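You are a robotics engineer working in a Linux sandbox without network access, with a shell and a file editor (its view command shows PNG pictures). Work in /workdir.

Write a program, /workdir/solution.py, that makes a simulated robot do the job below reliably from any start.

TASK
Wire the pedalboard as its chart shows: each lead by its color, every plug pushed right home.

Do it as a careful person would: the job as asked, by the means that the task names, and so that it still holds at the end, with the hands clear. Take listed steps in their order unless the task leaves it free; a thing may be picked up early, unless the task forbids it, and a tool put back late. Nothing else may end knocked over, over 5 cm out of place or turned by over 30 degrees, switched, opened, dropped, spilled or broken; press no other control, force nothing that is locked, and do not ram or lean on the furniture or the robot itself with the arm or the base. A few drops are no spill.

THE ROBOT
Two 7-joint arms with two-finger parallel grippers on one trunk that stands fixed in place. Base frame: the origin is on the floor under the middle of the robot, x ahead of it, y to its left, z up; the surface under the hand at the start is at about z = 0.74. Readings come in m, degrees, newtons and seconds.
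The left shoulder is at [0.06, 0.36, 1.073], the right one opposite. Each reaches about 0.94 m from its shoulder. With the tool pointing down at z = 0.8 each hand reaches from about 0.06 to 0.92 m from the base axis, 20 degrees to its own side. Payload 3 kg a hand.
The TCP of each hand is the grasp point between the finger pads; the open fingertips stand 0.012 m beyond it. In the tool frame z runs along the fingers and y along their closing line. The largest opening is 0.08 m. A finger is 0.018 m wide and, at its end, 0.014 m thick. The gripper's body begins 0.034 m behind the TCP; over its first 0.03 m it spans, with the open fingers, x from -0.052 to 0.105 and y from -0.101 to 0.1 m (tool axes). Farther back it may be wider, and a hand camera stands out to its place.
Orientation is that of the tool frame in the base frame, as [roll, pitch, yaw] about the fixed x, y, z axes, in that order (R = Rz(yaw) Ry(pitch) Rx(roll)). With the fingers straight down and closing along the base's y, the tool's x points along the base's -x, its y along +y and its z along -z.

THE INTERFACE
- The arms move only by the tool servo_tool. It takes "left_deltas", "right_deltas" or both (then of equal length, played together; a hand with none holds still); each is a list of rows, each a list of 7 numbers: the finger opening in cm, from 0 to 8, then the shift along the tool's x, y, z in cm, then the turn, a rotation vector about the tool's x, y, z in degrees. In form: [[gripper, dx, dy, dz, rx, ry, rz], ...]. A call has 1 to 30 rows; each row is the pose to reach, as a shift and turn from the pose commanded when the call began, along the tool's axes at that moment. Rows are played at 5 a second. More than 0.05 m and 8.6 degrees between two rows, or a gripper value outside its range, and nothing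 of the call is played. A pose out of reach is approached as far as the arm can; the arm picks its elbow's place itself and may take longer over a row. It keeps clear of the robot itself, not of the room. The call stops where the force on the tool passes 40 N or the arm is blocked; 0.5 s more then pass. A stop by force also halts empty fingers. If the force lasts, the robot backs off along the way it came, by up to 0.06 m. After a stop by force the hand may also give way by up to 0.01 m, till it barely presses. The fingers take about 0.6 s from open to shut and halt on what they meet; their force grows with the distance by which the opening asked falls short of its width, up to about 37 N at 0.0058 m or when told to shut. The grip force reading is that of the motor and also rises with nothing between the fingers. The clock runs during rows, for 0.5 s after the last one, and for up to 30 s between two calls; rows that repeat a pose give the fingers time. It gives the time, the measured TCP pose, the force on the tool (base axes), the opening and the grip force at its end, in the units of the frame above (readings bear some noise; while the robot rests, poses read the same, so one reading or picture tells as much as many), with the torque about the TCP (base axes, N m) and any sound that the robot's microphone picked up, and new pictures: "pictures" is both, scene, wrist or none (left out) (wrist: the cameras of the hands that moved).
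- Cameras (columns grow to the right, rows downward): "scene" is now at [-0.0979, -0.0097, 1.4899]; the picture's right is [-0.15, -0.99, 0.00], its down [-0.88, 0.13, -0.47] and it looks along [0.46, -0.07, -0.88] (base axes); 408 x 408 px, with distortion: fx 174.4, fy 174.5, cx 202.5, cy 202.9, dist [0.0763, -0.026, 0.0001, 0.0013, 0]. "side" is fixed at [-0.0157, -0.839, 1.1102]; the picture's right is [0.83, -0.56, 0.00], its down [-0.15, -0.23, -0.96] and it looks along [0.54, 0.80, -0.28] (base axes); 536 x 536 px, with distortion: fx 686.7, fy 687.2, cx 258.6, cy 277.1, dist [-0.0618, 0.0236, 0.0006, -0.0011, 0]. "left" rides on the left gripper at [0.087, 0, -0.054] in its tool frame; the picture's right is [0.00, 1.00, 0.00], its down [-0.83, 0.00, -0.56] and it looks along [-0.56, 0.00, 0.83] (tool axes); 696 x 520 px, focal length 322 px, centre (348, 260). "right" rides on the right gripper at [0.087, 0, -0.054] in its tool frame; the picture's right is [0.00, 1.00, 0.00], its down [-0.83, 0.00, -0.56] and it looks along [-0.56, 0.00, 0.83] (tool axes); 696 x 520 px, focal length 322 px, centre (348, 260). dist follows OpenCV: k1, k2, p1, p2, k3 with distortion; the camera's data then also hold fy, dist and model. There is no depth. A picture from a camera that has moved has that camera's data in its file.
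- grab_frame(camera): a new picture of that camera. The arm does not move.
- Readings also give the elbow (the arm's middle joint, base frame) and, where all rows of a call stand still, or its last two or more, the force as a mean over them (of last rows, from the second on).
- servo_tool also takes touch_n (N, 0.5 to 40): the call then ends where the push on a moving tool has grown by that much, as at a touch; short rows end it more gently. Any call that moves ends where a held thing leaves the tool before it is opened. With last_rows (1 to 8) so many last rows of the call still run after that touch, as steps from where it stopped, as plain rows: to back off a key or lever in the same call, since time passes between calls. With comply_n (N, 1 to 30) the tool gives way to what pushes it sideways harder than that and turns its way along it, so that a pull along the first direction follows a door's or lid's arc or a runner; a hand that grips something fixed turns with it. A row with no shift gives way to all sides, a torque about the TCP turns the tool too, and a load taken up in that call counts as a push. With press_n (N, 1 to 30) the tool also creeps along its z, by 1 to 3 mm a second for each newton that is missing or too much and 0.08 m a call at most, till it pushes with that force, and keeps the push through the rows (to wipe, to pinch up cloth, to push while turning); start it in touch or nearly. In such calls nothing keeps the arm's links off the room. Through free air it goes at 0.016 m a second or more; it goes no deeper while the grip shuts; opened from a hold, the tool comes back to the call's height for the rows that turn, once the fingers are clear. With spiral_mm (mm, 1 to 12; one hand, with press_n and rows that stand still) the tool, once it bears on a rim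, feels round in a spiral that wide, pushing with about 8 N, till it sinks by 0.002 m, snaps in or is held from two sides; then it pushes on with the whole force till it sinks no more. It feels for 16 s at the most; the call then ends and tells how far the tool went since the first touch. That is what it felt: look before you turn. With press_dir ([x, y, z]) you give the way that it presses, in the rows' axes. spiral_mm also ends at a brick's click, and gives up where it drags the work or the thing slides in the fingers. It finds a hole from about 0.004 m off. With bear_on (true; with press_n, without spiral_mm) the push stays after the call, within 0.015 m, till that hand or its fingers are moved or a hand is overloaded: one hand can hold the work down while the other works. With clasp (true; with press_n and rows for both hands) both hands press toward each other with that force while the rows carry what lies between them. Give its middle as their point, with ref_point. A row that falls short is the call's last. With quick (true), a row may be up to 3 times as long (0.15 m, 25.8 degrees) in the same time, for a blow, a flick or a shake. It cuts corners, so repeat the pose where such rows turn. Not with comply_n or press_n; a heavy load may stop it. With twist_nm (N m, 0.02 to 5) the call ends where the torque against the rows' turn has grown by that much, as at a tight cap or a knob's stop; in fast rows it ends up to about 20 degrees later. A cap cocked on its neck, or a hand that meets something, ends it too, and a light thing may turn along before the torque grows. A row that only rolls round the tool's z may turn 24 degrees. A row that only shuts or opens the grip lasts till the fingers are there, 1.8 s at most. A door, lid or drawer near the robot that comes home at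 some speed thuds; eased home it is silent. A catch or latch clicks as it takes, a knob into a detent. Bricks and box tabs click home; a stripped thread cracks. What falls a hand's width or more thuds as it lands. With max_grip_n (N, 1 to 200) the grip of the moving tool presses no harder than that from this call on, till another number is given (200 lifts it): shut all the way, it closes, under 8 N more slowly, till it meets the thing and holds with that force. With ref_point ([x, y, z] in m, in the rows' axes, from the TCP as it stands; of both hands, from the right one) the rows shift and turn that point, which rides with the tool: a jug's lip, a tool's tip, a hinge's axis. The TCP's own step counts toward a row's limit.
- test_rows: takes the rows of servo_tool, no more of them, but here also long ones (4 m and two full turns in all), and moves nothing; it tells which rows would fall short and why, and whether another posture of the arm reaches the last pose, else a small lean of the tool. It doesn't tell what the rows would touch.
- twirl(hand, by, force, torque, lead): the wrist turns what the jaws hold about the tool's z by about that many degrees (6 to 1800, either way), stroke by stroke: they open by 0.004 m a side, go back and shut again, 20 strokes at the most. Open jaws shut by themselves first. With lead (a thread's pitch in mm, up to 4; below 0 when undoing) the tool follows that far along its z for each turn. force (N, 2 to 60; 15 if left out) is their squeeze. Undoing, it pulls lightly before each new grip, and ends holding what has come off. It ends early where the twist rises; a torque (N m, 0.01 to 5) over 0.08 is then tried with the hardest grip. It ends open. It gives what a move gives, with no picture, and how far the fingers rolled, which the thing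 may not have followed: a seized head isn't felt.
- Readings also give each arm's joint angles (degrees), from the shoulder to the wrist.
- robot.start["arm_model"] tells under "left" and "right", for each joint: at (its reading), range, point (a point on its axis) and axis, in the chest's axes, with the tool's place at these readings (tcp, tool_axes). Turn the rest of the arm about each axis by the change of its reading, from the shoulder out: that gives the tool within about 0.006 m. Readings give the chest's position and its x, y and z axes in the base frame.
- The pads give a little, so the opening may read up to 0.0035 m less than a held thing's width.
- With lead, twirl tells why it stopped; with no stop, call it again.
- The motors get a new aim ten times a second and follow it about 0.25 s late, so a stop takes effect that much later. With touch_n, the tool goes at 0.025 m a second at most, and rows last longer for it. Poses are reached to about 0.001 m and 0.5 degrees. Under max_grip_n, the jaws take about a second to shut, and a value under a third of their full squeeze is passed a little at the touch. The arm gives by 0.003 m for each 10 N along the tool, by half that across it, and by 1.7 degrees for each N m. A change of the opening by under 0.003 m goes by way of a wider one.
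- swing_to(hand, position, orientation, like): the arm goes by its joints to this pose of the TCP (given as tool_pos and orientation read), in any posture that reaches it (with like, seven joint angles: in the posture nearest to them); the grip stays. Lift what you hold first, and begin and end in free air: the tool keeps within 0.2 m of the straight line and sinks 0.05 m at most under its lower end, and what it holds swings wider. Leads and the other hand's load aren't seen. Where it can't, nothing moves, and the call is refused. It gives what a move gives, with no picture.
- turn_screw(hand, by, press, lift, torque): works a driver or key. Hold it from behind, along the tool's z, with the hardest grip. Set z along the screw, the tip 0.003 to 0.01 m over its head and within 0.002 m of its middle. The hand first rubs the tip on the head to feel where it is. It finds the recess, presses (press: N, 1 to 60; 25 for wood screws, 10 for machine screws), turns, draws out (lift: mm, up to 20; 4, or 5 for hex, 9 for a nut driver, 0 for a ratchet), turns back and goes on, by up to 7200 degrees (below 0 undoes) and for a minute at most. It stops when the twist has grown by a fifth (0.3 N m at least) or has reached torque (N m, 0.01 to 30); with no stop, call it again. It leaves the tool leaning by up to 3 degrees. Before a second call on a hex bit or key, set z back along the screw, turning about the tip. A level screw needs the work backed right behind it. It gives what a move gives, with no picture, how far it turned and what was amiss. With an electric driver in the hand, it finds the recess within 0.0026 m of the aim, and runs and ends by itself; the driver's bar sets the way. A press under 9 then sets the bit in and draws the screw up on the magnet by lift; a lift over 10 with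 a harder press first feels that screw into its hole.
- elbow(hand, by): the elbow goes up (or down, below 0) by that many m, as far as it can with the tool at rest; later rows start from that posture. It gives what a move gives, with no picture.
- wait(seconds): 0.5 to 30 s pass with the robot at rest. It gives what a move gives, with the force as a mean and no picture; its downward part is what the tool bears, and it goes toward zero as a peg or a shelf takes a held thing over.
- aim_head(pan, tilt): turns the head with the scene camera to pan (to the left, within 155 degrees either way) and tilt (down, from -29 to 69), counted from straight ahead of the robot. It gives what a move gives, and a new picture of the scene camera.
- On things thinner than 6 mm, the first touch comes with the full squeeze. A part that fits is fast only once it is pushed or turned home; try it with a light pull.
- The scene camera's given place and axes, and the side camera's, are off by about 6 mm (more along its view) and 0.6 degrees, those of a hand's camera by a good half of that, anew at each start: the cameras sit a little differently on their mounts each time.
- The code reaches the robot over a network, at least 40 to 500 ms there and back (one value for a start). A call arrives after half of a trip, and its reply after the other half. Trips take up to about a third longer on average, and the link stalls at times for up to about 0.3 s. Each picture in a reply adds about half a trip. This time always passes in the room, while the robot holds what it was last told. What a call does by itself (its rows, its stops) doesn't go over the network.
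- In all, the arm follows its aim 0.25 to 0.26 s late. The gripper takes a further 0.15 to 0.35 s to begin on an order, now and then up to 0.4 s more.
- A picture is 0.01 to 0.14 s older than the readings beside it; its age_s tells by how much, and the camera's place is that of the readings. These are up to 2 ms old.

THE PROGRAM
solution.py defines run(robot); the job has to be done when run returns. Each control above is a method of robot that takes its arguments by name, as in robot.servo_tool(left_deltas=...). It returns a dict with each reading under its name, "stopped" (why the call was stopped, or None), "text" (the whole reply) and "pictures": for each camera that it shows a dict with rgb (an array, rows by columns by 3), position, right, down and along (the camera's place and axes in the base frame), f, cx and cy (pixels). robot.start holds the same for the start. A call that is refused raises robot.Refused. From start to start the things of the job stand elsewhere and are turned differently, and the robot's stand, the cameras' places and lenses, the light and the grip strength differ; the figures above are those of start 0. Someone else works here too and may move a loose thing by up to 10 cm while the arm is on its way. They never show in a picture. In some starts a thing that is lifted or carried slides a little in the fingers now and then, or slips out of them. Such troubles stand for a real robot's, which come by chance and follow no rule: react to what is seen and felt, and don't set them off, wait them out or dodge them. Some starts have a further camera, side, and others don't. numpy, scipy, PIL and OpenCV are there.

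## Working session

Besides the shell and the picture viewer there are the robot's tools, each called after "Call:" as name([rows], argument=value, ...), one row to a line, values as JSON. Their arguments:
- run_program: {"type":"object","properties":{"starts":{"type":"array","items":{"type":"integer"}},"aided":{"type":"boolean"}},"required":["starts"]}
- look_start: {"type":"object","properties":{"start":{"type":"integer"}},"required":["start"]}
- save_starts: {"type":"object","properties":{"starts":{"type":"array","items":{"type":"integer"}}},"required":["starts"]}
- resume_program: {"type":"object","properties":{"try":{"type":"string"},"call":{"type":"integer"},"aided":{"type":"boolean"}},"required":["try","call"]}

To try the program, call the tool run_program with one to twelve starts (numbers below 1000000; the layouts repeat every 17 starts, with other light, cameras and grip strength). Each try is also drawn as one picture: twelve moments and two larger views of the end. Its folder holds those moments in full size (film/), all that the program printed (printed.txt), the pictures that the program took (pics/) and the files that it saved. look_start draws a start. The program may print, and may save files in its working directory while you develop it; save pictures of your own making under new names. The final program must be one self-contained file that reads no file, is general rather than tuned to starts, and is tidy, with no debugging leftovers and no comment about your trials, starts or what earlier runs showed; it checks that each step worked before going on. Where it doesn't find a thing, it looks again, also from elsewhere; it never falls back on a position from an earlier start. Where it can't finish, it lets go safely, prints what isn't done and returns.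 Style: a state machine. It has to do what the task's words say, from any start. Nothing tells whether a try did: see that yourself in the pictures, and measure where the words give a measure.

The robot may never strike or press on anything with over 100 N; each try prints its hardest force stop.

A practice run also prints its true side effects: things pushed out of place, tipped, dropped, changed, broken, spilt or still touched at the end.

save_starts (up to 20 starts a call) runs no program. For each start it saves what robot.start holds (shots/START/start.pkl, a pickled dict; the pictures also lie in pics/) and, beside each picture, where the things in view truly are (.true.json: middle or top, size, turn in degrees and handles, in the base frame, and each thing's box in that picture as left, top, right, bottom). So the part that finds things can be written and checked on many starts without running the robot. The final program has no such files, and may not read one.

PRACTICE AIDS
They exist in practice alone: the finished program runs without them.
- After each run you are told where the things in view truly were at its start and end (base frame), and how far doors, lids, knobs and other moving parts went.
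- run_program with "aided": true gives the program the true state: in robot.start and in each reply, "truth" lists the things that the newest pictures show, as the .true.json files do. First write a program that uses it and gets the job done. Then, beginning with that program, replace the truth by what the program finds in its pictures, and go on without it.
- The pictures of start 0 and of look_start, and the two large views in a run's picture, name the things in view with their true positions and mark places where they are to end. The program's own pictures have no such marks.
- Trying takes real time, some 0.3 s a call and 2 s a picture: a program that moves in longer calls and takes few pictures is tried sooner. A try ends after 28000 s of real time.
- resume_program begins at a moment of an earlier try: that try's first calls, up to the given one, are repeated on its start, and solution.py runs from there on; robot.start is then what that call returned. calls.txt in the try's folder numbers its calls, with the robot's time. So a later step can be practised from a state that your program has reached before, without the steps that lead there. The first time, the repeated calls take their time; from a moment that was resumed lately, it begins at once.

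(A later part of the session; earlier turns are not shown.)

View /workdir/view/a.png

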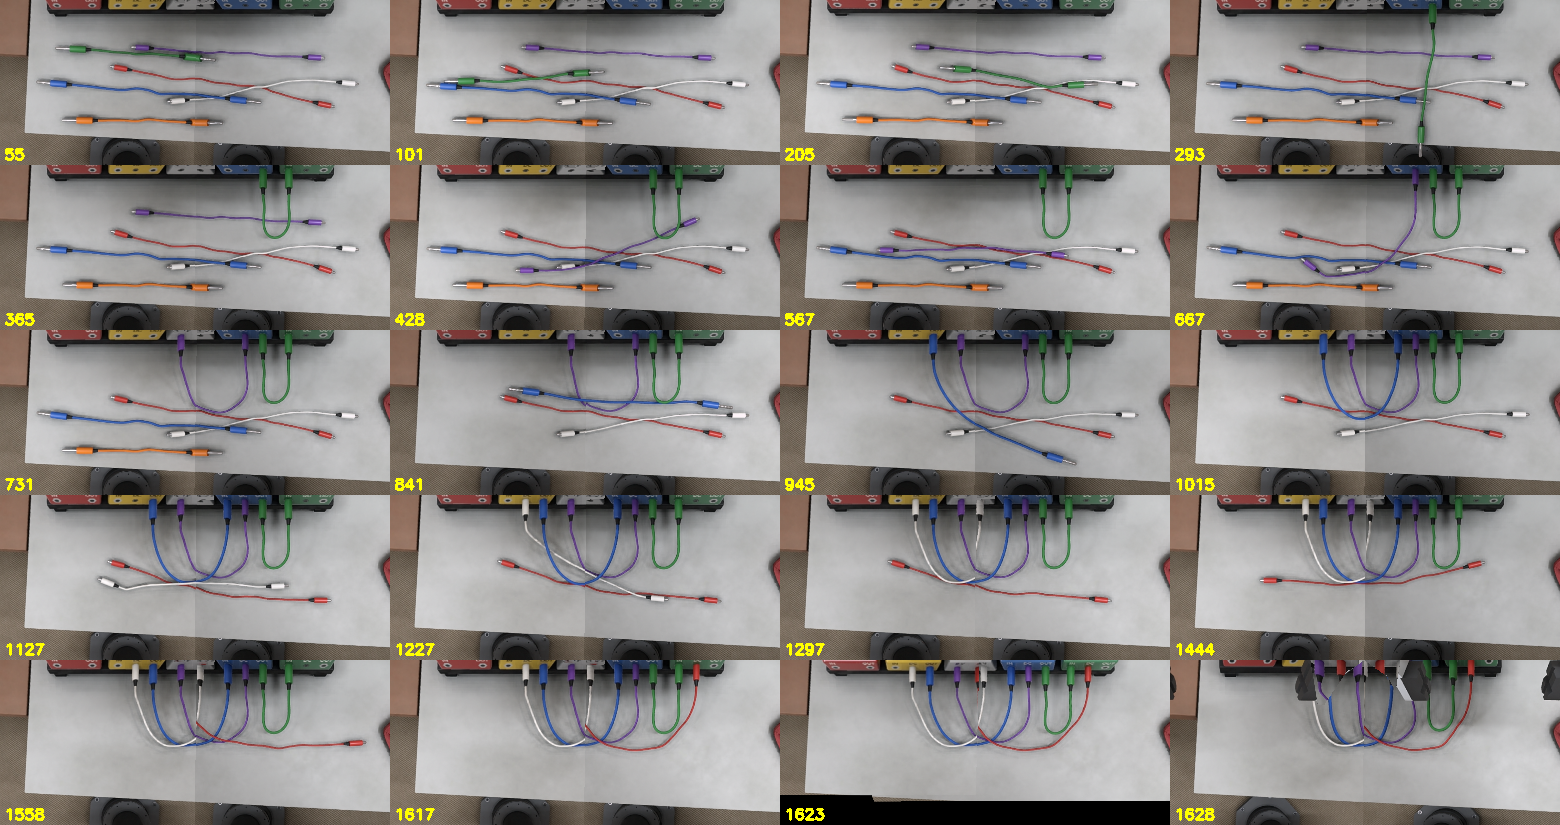

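```bash
cd /workdir && ls && cat build.sh && wc -l src/*.py && cat /tmp/force.py; cat /tmp/exp.py
```

```text
__pycache__
best_018.py
best_024.py
best_027.py
best_030.py
best_032.py
build.sh
pics
runs
shots
solution.py
src
start0
tools
view
#!/bin/bash
# build.sh [extra.py] : dev build with logging tail;  build.sh final : clean build (drops lines marked #DEV)
cd /workdir
if [ "$1" = final ]; then cat src/[a-y]_*.py | grep -v '#DEV$' > solution.py; else cat src/[a-y]_*.py src/z_tail.py $1 > solution.py; fi
python3 -m py_compile solution.py && wc -l solution.py; date
   221 src/a_head.py
   122 src/b_board.py
    42 src/c_chart.py
   219 src/d_plugs.py
   115 src/e_held.py
   162 src/f_table.py
   223 src/m_arms.py
   188 src/n_grasps.py
   158 src/o_ways.py
   241 src/p_plan.py
   564 src/q_job.py
    53 src/z_tail.py
  2308 total
MOST_SURVEYS = 40
_line_up = Job.line_up
def line_up(self):
    state = _line_up(self)
    colour, done = self.errand.plug.colour, self.__dict__.setdefault("forced", set())
    if state == self.enter and colour not in done and colour not in self.plugged.values():
        done.add(colour)
        dev("   FORCED")
        return self.give_up_jack
    return state
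Job.line_up = line_up
MOST_SURVEYS = 30
```

```bash
cd /workdir && cat src/o_ways.py src/p_plan.py
```

```text
# ---------------------------------------------------------------- where to carry a plug

CARRY_HEIGHT = 0.095
HANG_CLEAR = 0.03
STIFF_LENGTH = 0.055

# How a cable shoves its free end about: the least share of its length that it spans, the most that it sways,
# and how readily it straightens while it pushes. A thick cable may spring straight or buckle; a thin one is limp.
SPRINGY, BUCKLED, LIMP = (0.97, 85.0, 2.5), (0.8, 130.0, 0.0), (0.3, 130.0, 0.0)
CABLE_PLAY = {"orange": (SPRINGY, BUCKLED), "green": (SPRINGY, BUCKLED), "blue": ((0.83, 85.0, 2.0), BUCKLED),
              "white": (LIMP,), "purple": (LIMP,), "red": (LIMP,)}


@dataclass(frozen=True)
class Way:
    """The poses through which a lead's first plug goes, and the spot and the yaw, in the board's frame, where its tail ends."""
    cost: float
    vias: list
    spot: np.ndarray = None
    yaw: float = 0.0

    def likeness(self, other):
        gaps = self.spot - other.spot, self.vias[-1].position - other.vias[-1].position
        return ramp(sum(map(np.linalg.norm, gaps)), 0.1, 0.01)


def lead_length(colour):
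    """From the middle of one plug to that of the other."""
    return CABLE_LENGTH[colour] + 2 * LEAD_SHAPE[colour].cone + LEAD_SHAPE[colour].body


def root_at(jack):
    """Where the cable leaves a plug in this jack, in the board's frame."""
    shape = JACKS[jack][2]
    return np.array([-shape.body - shape.cone, JACK_Y[jack]])


def final_bend(first, second):
    """By how much a cable turns on its way from one jack to the other."""
    return -180.0 if JACK_Y[second] > JACK_Y[first] else 180.0


def turn_left(spots, yaws, first, second):
    """The yaws, from the board's, of plugs whose cable comes from `first`, counted so that no loop is left at 0."""
    chord = wrap(bearing(spots - root_at(first)) - 180.0)
    return chord + wrap(yaws - 180.0 - chord) - final_bend(first, second)


def arc_end(length, bends):
    """Where a cable that leaves the pedals squarely ends if it bends evenly."""
    bends = np.radians(bends)
    return -length * np.stack([np.sinc(bends / np.pi), bends / 2 * np.sinc(bends / 2 / np.pi) ** 2], -1)


def spot_costs(table, crowding, spots, yaws):
    """How hard plugs would be to pick up from these spots of the board's frame."""
    lack = spots[:, 0] + 0.07 + 0.045 * np.abs(np.sin(np.radians(yaws)))
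    points = table.board.to_base(np.c_[spots, 0 * yaws])
    return table.at(crowding, points) + 5.0 * ramp(lack, -0.02, 0.06) + 20.0 * ramp(np.abs(spots[:, 1]), 0.3, 0.4)


def drag(tail, board, ways, play):
    """Follows a lead's other plug on its leash; `ways` hold x, y, height and yaw of the carried one.

    Gives the tail's tracks since it last hung free, its last yaws, the least share of the leash
    that was drawn out, and how far the cable pushed the tail instead of pulling it.
    """
    leash, (span, sway, spring) = lead_length(tail.colour) - STIFF_LENGTH, play
    tracks = np.tile(board.to_board(tail.centre)[:2], (len(ways), 1, 1))
    pointing = np.tile(level(tail.yaw - board.yaw), (len(ways), 1))
    drawn, pushed = np.ones(len(ways)), np.zeros(len(ways))
    for leg, share in itertools.product(range(ways.shape[1] - 1), np.linspace(0.125, 1.0, 8)):
        hand = (1 - share) * ways[:, leg] + share * ways[:, leg + 1]
        anchor, back = hand[:, :2] - STIFF_LENGTH * level(hand[:, 3]), hand[:, 3] + 180.0
        distance = np.linalg.norm(tracks[:, -1] - anchor, axis=1)
        reach = 0.97 * np.sqrt(np.maximum(leash ** 2 - hand[:, 2] ** 2, 0.0))
        shove = np.maximum(span * reach - distance, 0.0)
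        away = level(back + np.clip(wrap(bearing(tracks[:, -1] - anchor) - back), -sway, sway) * np.exp(-spring * shove / leash))
        spots = anchor + np.clip(distance, span * reach, reach)[:, None] * away
        hangs = hand[:, 2] > lead_length(tail.colour) + HANG_CLEAR / 2
        stands = (hand[:, 2] > 0.88 * leash) & ~hangs
        spots[stands] = tracks[stands, -1]
        pointing = unit(pointing + np.linalg.norm(spots - tracks[:, -1], axis=1, keepdims=True) / 0.03 * away)
        drawn = np.minimum(drawn, np.hypot(distance, hand[:, 2]) / leash)
        pushed += shove
        tracks = np.hstack([tracks, spots[:, None]])
        tracks[hangs], drawn[hangs], pushed[hangs] = spots[hangs, None], 1.0, 0.0
        pointing[hangs] = unit(spots - ways[:, -1, :2])[hangs]
    return tracks, bearing(pointing), drawn, pushed


def low_ways(start, goal):
    """Ways on which the lead's tail is towed over the table."""
    vias = grid([-0.12, -0.16, -0.2], np.arange(-0.28, 0.281, 0.04), [CARRY_HEIGHT], [(start[3] + goal[3]) / 2]).reshape(-1, 4)
    return np.stack(np.broadcast_arrays(start, start, start, np.vstack([(start + goal) / 2, vias]), goal), 1)


def high_ways(start, goal, colour):
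    """Ways on which the lead is lifted till it hangs free, and its tail is set down on the way to the jack.

    A thick cable comes down in line with the held plug, so that plug is turned along the board meanwhile.
    """
    height = lead_length(colour) + HANG_CLEAR
    top = np.r_[np.clip(start[0], -0.16, -0.1), np.clip(start[1], -0.25, 0.25), height, start[3]]
    if LEAD_SHAPE[colour] is AUDIO:
        lows = grid(np.arange(-0.16, -0.09, 0.02), goal[1] + np.arange(-0.15, 0.151, 0.03), [CARRY_HEIGHT],
                    [-90.0, -70.0, 70.0, 90.0]).reshape(-1, 4)
        highs = np.c_[lows[:, :2] - (lead_length(colour) - 0.1) * level(lows[:, 3]), np.full(len(lows), height), lows[:, 3]]
    else:
        lows, highs = goal, grid(np.arange(-0.185, -0.05, 0.025), np.arange(-0.34, 0.341, 0.03), [height], [goal[3]]).reshape(-1, 4)
    return np.stack(np.broadcast_arrays(start, top, highs, lows, goal), 1)


def first_ways(table, tail, start, goal, jacks, pinned):
    """Ways for a loose lead's first plug, the best first; they differ in where they leave its tail.

    `jacks` are the jacks for this plug and for the tail. A lead that is `pinned` under others must be lifted free.
    """
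    board = table.board
    start, goal = (np.r_[board.to_board(pose.position)[:2], CARRY_HEIGHT, pose.yaw - board.yaw] for pose in (start, goal))
    ways = np.vstack([low_ways(start, goal), high_ways(start, goal, tail.colour)])
    plugging = np.array([[ahead, 0.0, JACK_HEIGHT - CARRY_HEIGHT, 0.0] for ahead in (0.0, 0.055)])
    ways = np.hstack([ways, ways[:, -1:] + plugging])
    outcomes = [drag(tail, board, ways, play) for play in CABLE_PLAY[tail.colour]]
    awkward = np.mean([spot_costs(table, table.crowding(tail, 0.018), tracks[:, -1], yaws) for tracks, yaws, _, _ in outcomes], 0)
    tracks, yaws, drawn, pushed = outcomes[0]
    spots, tracks = tracks[:, -1], board.to_base(np.dstack([tracks, 0 * tracks[..., :1]]))
    turns = turn_left(spots, yaws, *jacks)
    low = 10.0 * pinned + 20.0 * pushed + 10.0 * (table.at(table.margin, board.to_base(ways[:, 3, :3] * [1, 1, 0])) < 0.04)
    costs = (awkward + np.where(ways[:, 2, 2] > CARRY_HEIGHT, 1.5, low)
             + 3.0 * np.linalg.norm(np.diff(tracks, axis=1), axis=-1).sum(1) + 5.0 * pushed
             + 4.0 * ramp(drawn, 0.8, 0.4) + 1.0 * table.at(table.loops, tracks).max(1)
             + 6.0 * table.at(table.snares(tail.colour), tracks[:, 17:]).max(1)
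             + 4.0 * table.at(table.brink(tail.colour), tracks[:, 17:]).max(1)
             + 4.0 * ramp(table.at(table.margin, tracks[:, 17:]).min(1), 0.04, -0.03)
             + 3.0 * ramp(turns, 110.0, 170.0) + 3.0 * ramp(turns, -160.0, -230.0) + 3.0 * ramp(np.abs(turns), 190.0, 260.0)
             + 3.0 * ramp(np.abs(wrap(yaws - bearing(spots - root_at(jacks[0])))), 60.0, 130.0))
    for index in np.argsort(costs)[:90]:
        vias = [Pose(board.to_base([x, y, height - JACK_HEIGHT]), board.yaw + yaw, TILTS[0]) for x, y, height, yaw in ways[index, 1:4]]
        yield Way(float(costs[index]), vias, spots[index], turns[index])


def laying_vias(colour, start, goal):
    """The poses in which a loose lead hangs well free, and from which it is laid out straight behind its plug."""
    length = lead_length(colour)
    behind = goal.shifted((STIFF_LENGTH - length) * direction(goal.yaw))
    return [Pose(pose.position, pose.yaw, TILTS[0]).at_height(TABLE_Z + length + clear)
            for pose, clear in ((start, 2.5 * HANG_CLEAR), (behind, HANG_CLEAR))]


def u_turn(board, length, start, goal, bend):
    """A way along which a cable that is plugged in bends as an even arc. `bend` is its bend at the start."""
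    shares = np.linspace(0.0, 1.0, 9)
    arc = arc_end(length, bend + shares * (goal.yaw - start.yaw))
    bulges = (arc - arc[0] - np.outer(shares, arc[-1] - arc[0])) @ board.axes[:, :2].T
    return [Pose.of(start.values + share * (goal.values - start.values)).shifted(0.7 * bulge) for share, bulge in zip(shares, bulges)]


# ---------------------------------------------------------------- choosing what to do next

SIDE = {"left": 1.0, "right": -1.0}
OTHER = {"left": "right", "right": "left"}
TRAVEL_Z = 0.89
CARRY_Z = TABLE_Z + CARRY_HEIGHT
HOVER_Z = 0.82
LINE_UP_GAP = 0.03
FAIR_COST = 8.0
DETOUR_COST = 3.0


@dataclass
class Errand:
    """One plug on its way to a jack, or, if not `direct`, only to a better place on the table.

    It is `adrift` once it is unknown where the lead's tail lies.
    """
    hand: str
    grasp: Grasp
    jack: int
    direct: bool
    lap: float = 0.0
    unplug: bool = False
    hold: np.ndarray = None
    origin: Pose = None
    misses: int = 0
    adrift: bool = False

    @property
    def plug(self):
        return self.grasp.plug


def top_view(grasp):
    """The pose that has the hand's camera right above the grasp."""
    return Pose(grasp.point + 0.07 * direction(grasp.pose.yaw), grasp.pose.yaw, -15.0).at_height(TRAVEL_Z)


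def at_jack(board, jack, tilt=TILTS[0]):
    """About where the tool is when it has carried a plug to this jack, and when it has pushed it home."""
    shape = JACKS[jack][2]
    ready, home = (Pose(board.to_base([x, JACK_Y[jack], 0.007]), board.yaw, tilt)
                   for x in (-LINE_UP_GAP - shape.pin - shape.body / 2 - 0.002, -0.012))
    return ready.at_height(CARRY_Z), home


class History:
    """The errands that went wrong and those that were only detours, and the ways that each lead has gone."""

    def __init__(self):
        self.failures, self.detours = [], []
        self.gone = collections.defaultdict(list)

    def forgive(self, colour):
        for errands in (self.failures, self.detours):
            errands[:] = [errand for errand in errands if errand.plug.colour != colour]


class Planner:
    """Weighs the errands that the table allows."""

    def __init__(self, table, wiring, chains, history):
        self.table, self.board, self.wiring, self.chains = table, table.board, wiring, chains
        self.failures, self.detours, self.gone = history.failures, history.detours, history.gone
        for colour in wiring:
            table.find_plugs(colour, len(self.open_jacks(colour)))

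    def open_jacks(self, colour):
        return [jack for jack in self.wiring[colour] if jack not in self.table.plugged]

    def other_jack(self, colour, jack):
        return sum(self.wiring[colour]) - jack

    def setbacks(self, colour):
        return sum(failure.plug.colour == colour for failure in self.failures)

    def ranked(self, grasps):
        """The best grasp of each kind and skew, those like earlier failures at a higher cost."""
        def cost(grasp):
            return grasp.cost + 3.0 * sum(grasp.like(failure.grasp) for failure in self.failures)
        best = {}
        for grasp in sorted((replace(grasp, cost=cost(grasp)) for grasp in grasps), key=lambda grasp: grasp.cost):
            best.setdefault((grasp.kind, grasp.skew), grasp)
        return list(best.values())

    def tail_of(self, plug):
        others = [other for other in self.table.plugs[plug.colour] if not other.same_as(plug)]
        if others:
            return max(others, key=lambda other: np.linalg.norm(other.centre - plug.centre))
        return self.table.plug_at_end(plug.colour, self.table.cable_of(plug))

    @remembered
    def reach_cost(self, colour, jack, x, y, yaw):
        """How hard it would be for the arms to fetch a plug from about this spot of the board's frame."""
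        plug = Plug(colour, self.board.to_base([x - 0.015, y, LEAD_SHAPE[colour].radius - JACK_HEIGHT]), self.board.yaw + yaw)
        grasp = Grasp("body", plug, plug.centre, grasp_pose(self.board, plug.centre, plug.yaw, TILTS[0]), 0.03)
        return min((extra for extra, _ in self.errands(grasp, jack)), default=8.0)

    def first_way(self, plug, jack, start, goal, hand=None):
        """The best way for a loose lead's first plug that is not like an earlier one, and that this hand, if named, can go."""
        colour, second, best = plug.colour, self.other_jack(plug.colour, jack), Way(30.0, [])
        pinned = not self.loose(colour) or self.setbacks(colour) > 0 or self.table.pinned(colour)
        for way in first_ways(self.table, self.tail_of(plug), start, goal, (jack, second), pinned):
            if way.cost + 0.2 > best.cost:
                break
            cost = way.cost + self.reach_cost(colour, second, *(0.02 * np.round(way.spot / 0.02)), 15.0 * round(way.yaw / 15.0))
            cost += 4.0 * sum(way.likeness(earlier) for earlier in self.gone[colour])
            if cost < best.cost and (not hand or self.chains[hand].strain(way.vias[::-1]) < 1.0):
                best = replace(way, cost=cost)
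        return best

    @remembered
    def way_cost(self, plug, jack, hand=None):
        if not self.loose(plug.colour):
            return 0.0
        return self.first_way(plug, jack, Pose(plug.centre, plug.yaw), at_jack(self.board, jack)[0], hand).cost

    def loose(self, colour):
        return len(self.open_jacks(colour)) == 2

    def pile(self, colour, beneath=()):
        """This lead, after the loose ones that lie on it."""
        uppers = [other for other in self.wiring if other not in (colour, *beneath)
                  and self.loose(other) and self.loose(colour) and self.table.lies_on(other, colour)]
        return [lead for upper in uppers for lead in self.pile(upper, (colour, *beneath))] + [colour]

    def nested(self, colour):
        """True if this lead's jacks lie between those of another."""
        return any(min(jacks) < min(self.wiring[colour]) and max(self.wiring[colour]) < max(jacks) for jacks in self.wiring.values())

    def lead_order(self, begun):
        """A lead that was begun comes first, then a nested one, then those nearest to the board; one that gives trouble waits."""
        def urgency(colour):
            nearest = min((-self.board.to_board(plug.centre)[0] for plug in self.table.plugs[colour]), default=1.0)
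            return self.loose(colour), colour != begun, not self.nested(colour), nearest
        order = [lead for colour in sorted(filter(self.open_jacks, self.wiring), key=urgency) for lead in self.pile(colour)]
        return sorted(dict.fromkeys(order), key=lambda colour: self.setbacks(colour) // 3)

    @remembered
    def choices(self, colour):
        """The grasps for the next plug of this lead, each with its rank and its jack, the best first."""
        table, board, jacks, choices = self.table, self.board, self.open_jacks(colour), []
        plugs, first = table.plugs[colour], self.other_jack(colour, jacks[0])
        if len(jacks) == 1 and not plugs:
            plugs = [table.plug_at_end(colour, table.cable_from(first))]
        for plug in plugs:
            spot, yaw = board.to_board(plug.centre)[:2], wrap(plug.yaw - board.yaw)
            plug = replace(plug, yaw=board.yaw + (turn_left(spot, yaw, first, jacks[0]) if len(jacks) == 1 else yaw))
            options, cable = Grasps(plug, table), table.cable_of(plug)
            grasps = self.ranked(options.of_body() + options.of_cable(cable) + options.rakes(cable))
            for jack in jacks:
                rank = self.way_cost(plug, jack)
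                dev("  ", colour, jack, plug_text(board, plug), "%.1f" % rank, grasp_text(grasps[0]) if grasps else None)  #DEV
                choices += [(rank + grasp.cost, grasp, jack) for grasp in grasps]
        return sorted(choices, key=lambda choice: choice[0])

    def errands(self, grasp, jack):
        """The errands of the hands that can do this grasp, each with what it adds to the rank."""
        laps = [0.0, -360.0 * np.sign(grasp.pose.yaw)] if abs(grasp.pose.yaw) > 130 else [0.0]
        for hand, lap in itertools.product(HANDS, laps):
            turned = grasp.turned(lap)
            strain = self.chains[hand].strain([turned.pose, top_view(turned)])
            if strain < 1.0:
                plugging = at_jack(self.board, jack, max(grasp.pose.tilt - grasp.plug.pitch, TILTS[0]))
                direct = grasp.kind == "body" and not lap and self.chains[hand].strain(plugging, PUSHING_ELBOW) < 1.0
                detours = 0 if direct else (grasp.kind == "body") + sum(detour.jack == jack for detour in self.detours)
                failed = sum(failure.hand == hand and failure.plug.same_as(grasp.plug) for failure in self.failures)
                yield DETOUR_COST * detours + strain ** 2 + 1.0 * failed, Errand(hand, turned, jack, direct, lap)

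    @remembered
    def best_errand(self, colour, most_cost):
        least, best = np.inf, None
        for rank, grasp, jack in self.choices(colour):
            for extra, errand in self.errands(grasp, jack) if rank + 0.2 < least and grasp.cost < most_cost else ():
                if errand.direct and rank + extra < least:
                    extra += self.way_cost(grasp.plug, jack, errand.hand) - self.way_cost(grasp.plug, jack)
                if rank + extra < least:
                    least, best = rank + extra, errand
        return best

    def next_errand(self, begun):
        """The best errand of the first lead that has a fair one, or else of the first that has any."""
        order = self.lead_order(begun)
        dev("   order", order)  #DEV
        errands = (self.best_errand(colour, most_cost) for most_cost in (FAIR_COST, np.inf) for colour in order)
        return next(filter(None, errands), None)

    def way(self, errand, start, goal, to_jack):
        """The poses through which the held plug goes from start to goal."""
        colour, board = errand.plug.colour, self.board
        first = self.other_jack(colour, errand.jack)
        if first in self.table.plugged:
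            bend = final_bend(first, errand.jack) + start.yaw - errand.lap - board.yaw
            return u_turn(board, CABLE_LENGTH[colour], start, goal, bend)
        if not to_jack:
            return [*laying_vias(colour, start, goal), goal] if errand.adrift else [goal]
        way = self.first_way(errand.plug, errand.jack, start, goal, errand.hand)
        self.gone[colour] += [way] if way.vias else []
        if way.vias: dev("   via", board.to_board(way.vias[1].position) * 1000 + [0, 0, 46], "tail", way.spot * 1000, round(way.yaw), "c%.1f" % way.cost, "low", board.to_board(way.vias[2].position)[:2] * 1000, round(way.vias[2].yaw - board.yaw))  #DEV
        return [*way.vias, goal]

    def resting_place(self, errand, here):
        """A pose that lays the held plug on a clear spot from which it can go to its jack; None if there is none."""
        plug, board, ahead = errand.plug, self.board, errand.hold[0]
        first = self.other_jack(plug.colour, errand.jack)
        poses = grid(np.arange(-0.25, -0.085, 0.01), np.arange(-0.3, 0.301, 0.015), np.arange(-150.0, 151.0, 20.0)).reshape(-1, 3)
        spots, yaws = poses[:, :2], poses[:, 2]
        fingers = spots - ahead * level(yaws)
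        margins = self.table.at(self.table.margin, board.to_base(poses * [1, 1, 0]))
        costs = (spot_costs(self.table, self.table.crowding(plug, 0.005), spots, yaws)
                 + 0.012 * np.maximum(np.abs(yaws) - 70, 0) + 2.0 * ramp(margins, 0.07, 0.03)
                 + 6.0 * np.linalg.norm(fingers - board.to_board(here.position)[:2], axis=1)
                 + (0.005 + 0.2 * abs(ahead)) * np.abs(yaws + board.yaw + errand.lap - here.yaw))
        for earlier in [errand, *self.failures]:
            costs += 2.0 * ramp(np.linalg.norm(spots - board.to_board(earlier.plug.centre)[:2], axis=1), 0.03, 0.01)
        if first in self.table.plugged:
            length = CABLE_LENGTH[plug.colour] + plug.shape.cone + plug.shape.body / 2
            costs += 15.0 * np.linalg.norm(spots - root_at(first) - arc_end(length, final_bend(first, errand.jack) + yaws), axis=1)
            costs += 100.0 * (np.linalg.norm(fingers - root_at(first), axis=1) > 0.88 * (length - ahead))
        elif errand.adrift:
            tails = spots - lead_length(plug.colour) * level(yaws)
            ends = board.to_base(np.c_[tails, 0 * yaws])
            costs += 0.1 * np.abs(np.abs(yaws) - 90.0) + 20.0 * ramp(np.abs(tails[:, 1]), 0.25, 0.4)
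            costs += 5.0 * ramp(np.minimum(margins, self.table.at(self.table.margin, ends)), 0.11, 0.03)
            costs += 3.0 * self.table.at(self.table.snares(plug.colour), ends)
        else:
            away = spots - board.to_board(self.tail_of(plug).centre)[:2]
            costs += 0.04 * np.maximum(np.abs(wrap(yaws - bearing(away))) - 20.0, 0.0)
            costs += 4.0 * ramp(np.linalg.norm(away, axis=1) / lead_length(plug.colour), 0.95, 0.6)
        for index in np.argsort(costs)[:150:2]:
            place = Pose(board.to_base([*fingers[index], 0.0]), board.yaw + yaws[index] + errand.lap, here.tilt)
            place = place.at_height(errand.origin.position[2])
            vias = laying_vias(plug.colour, here, place) if errand.adrift else []
            if (clearance(board, self.table.plugged, place, 0.04) > 0.012 and self.chains[errand.hand].strain([place, *vias]) < 1.0
                    and self.reach_cost(plug.colour, errand.jack, *spots[index], yaws[index]) < DETOUR_COST):
                dev("   place", spots[index] * 1000, yaws[index], "%.1f" % costs[index])  #DEV
                return place
        return None
```

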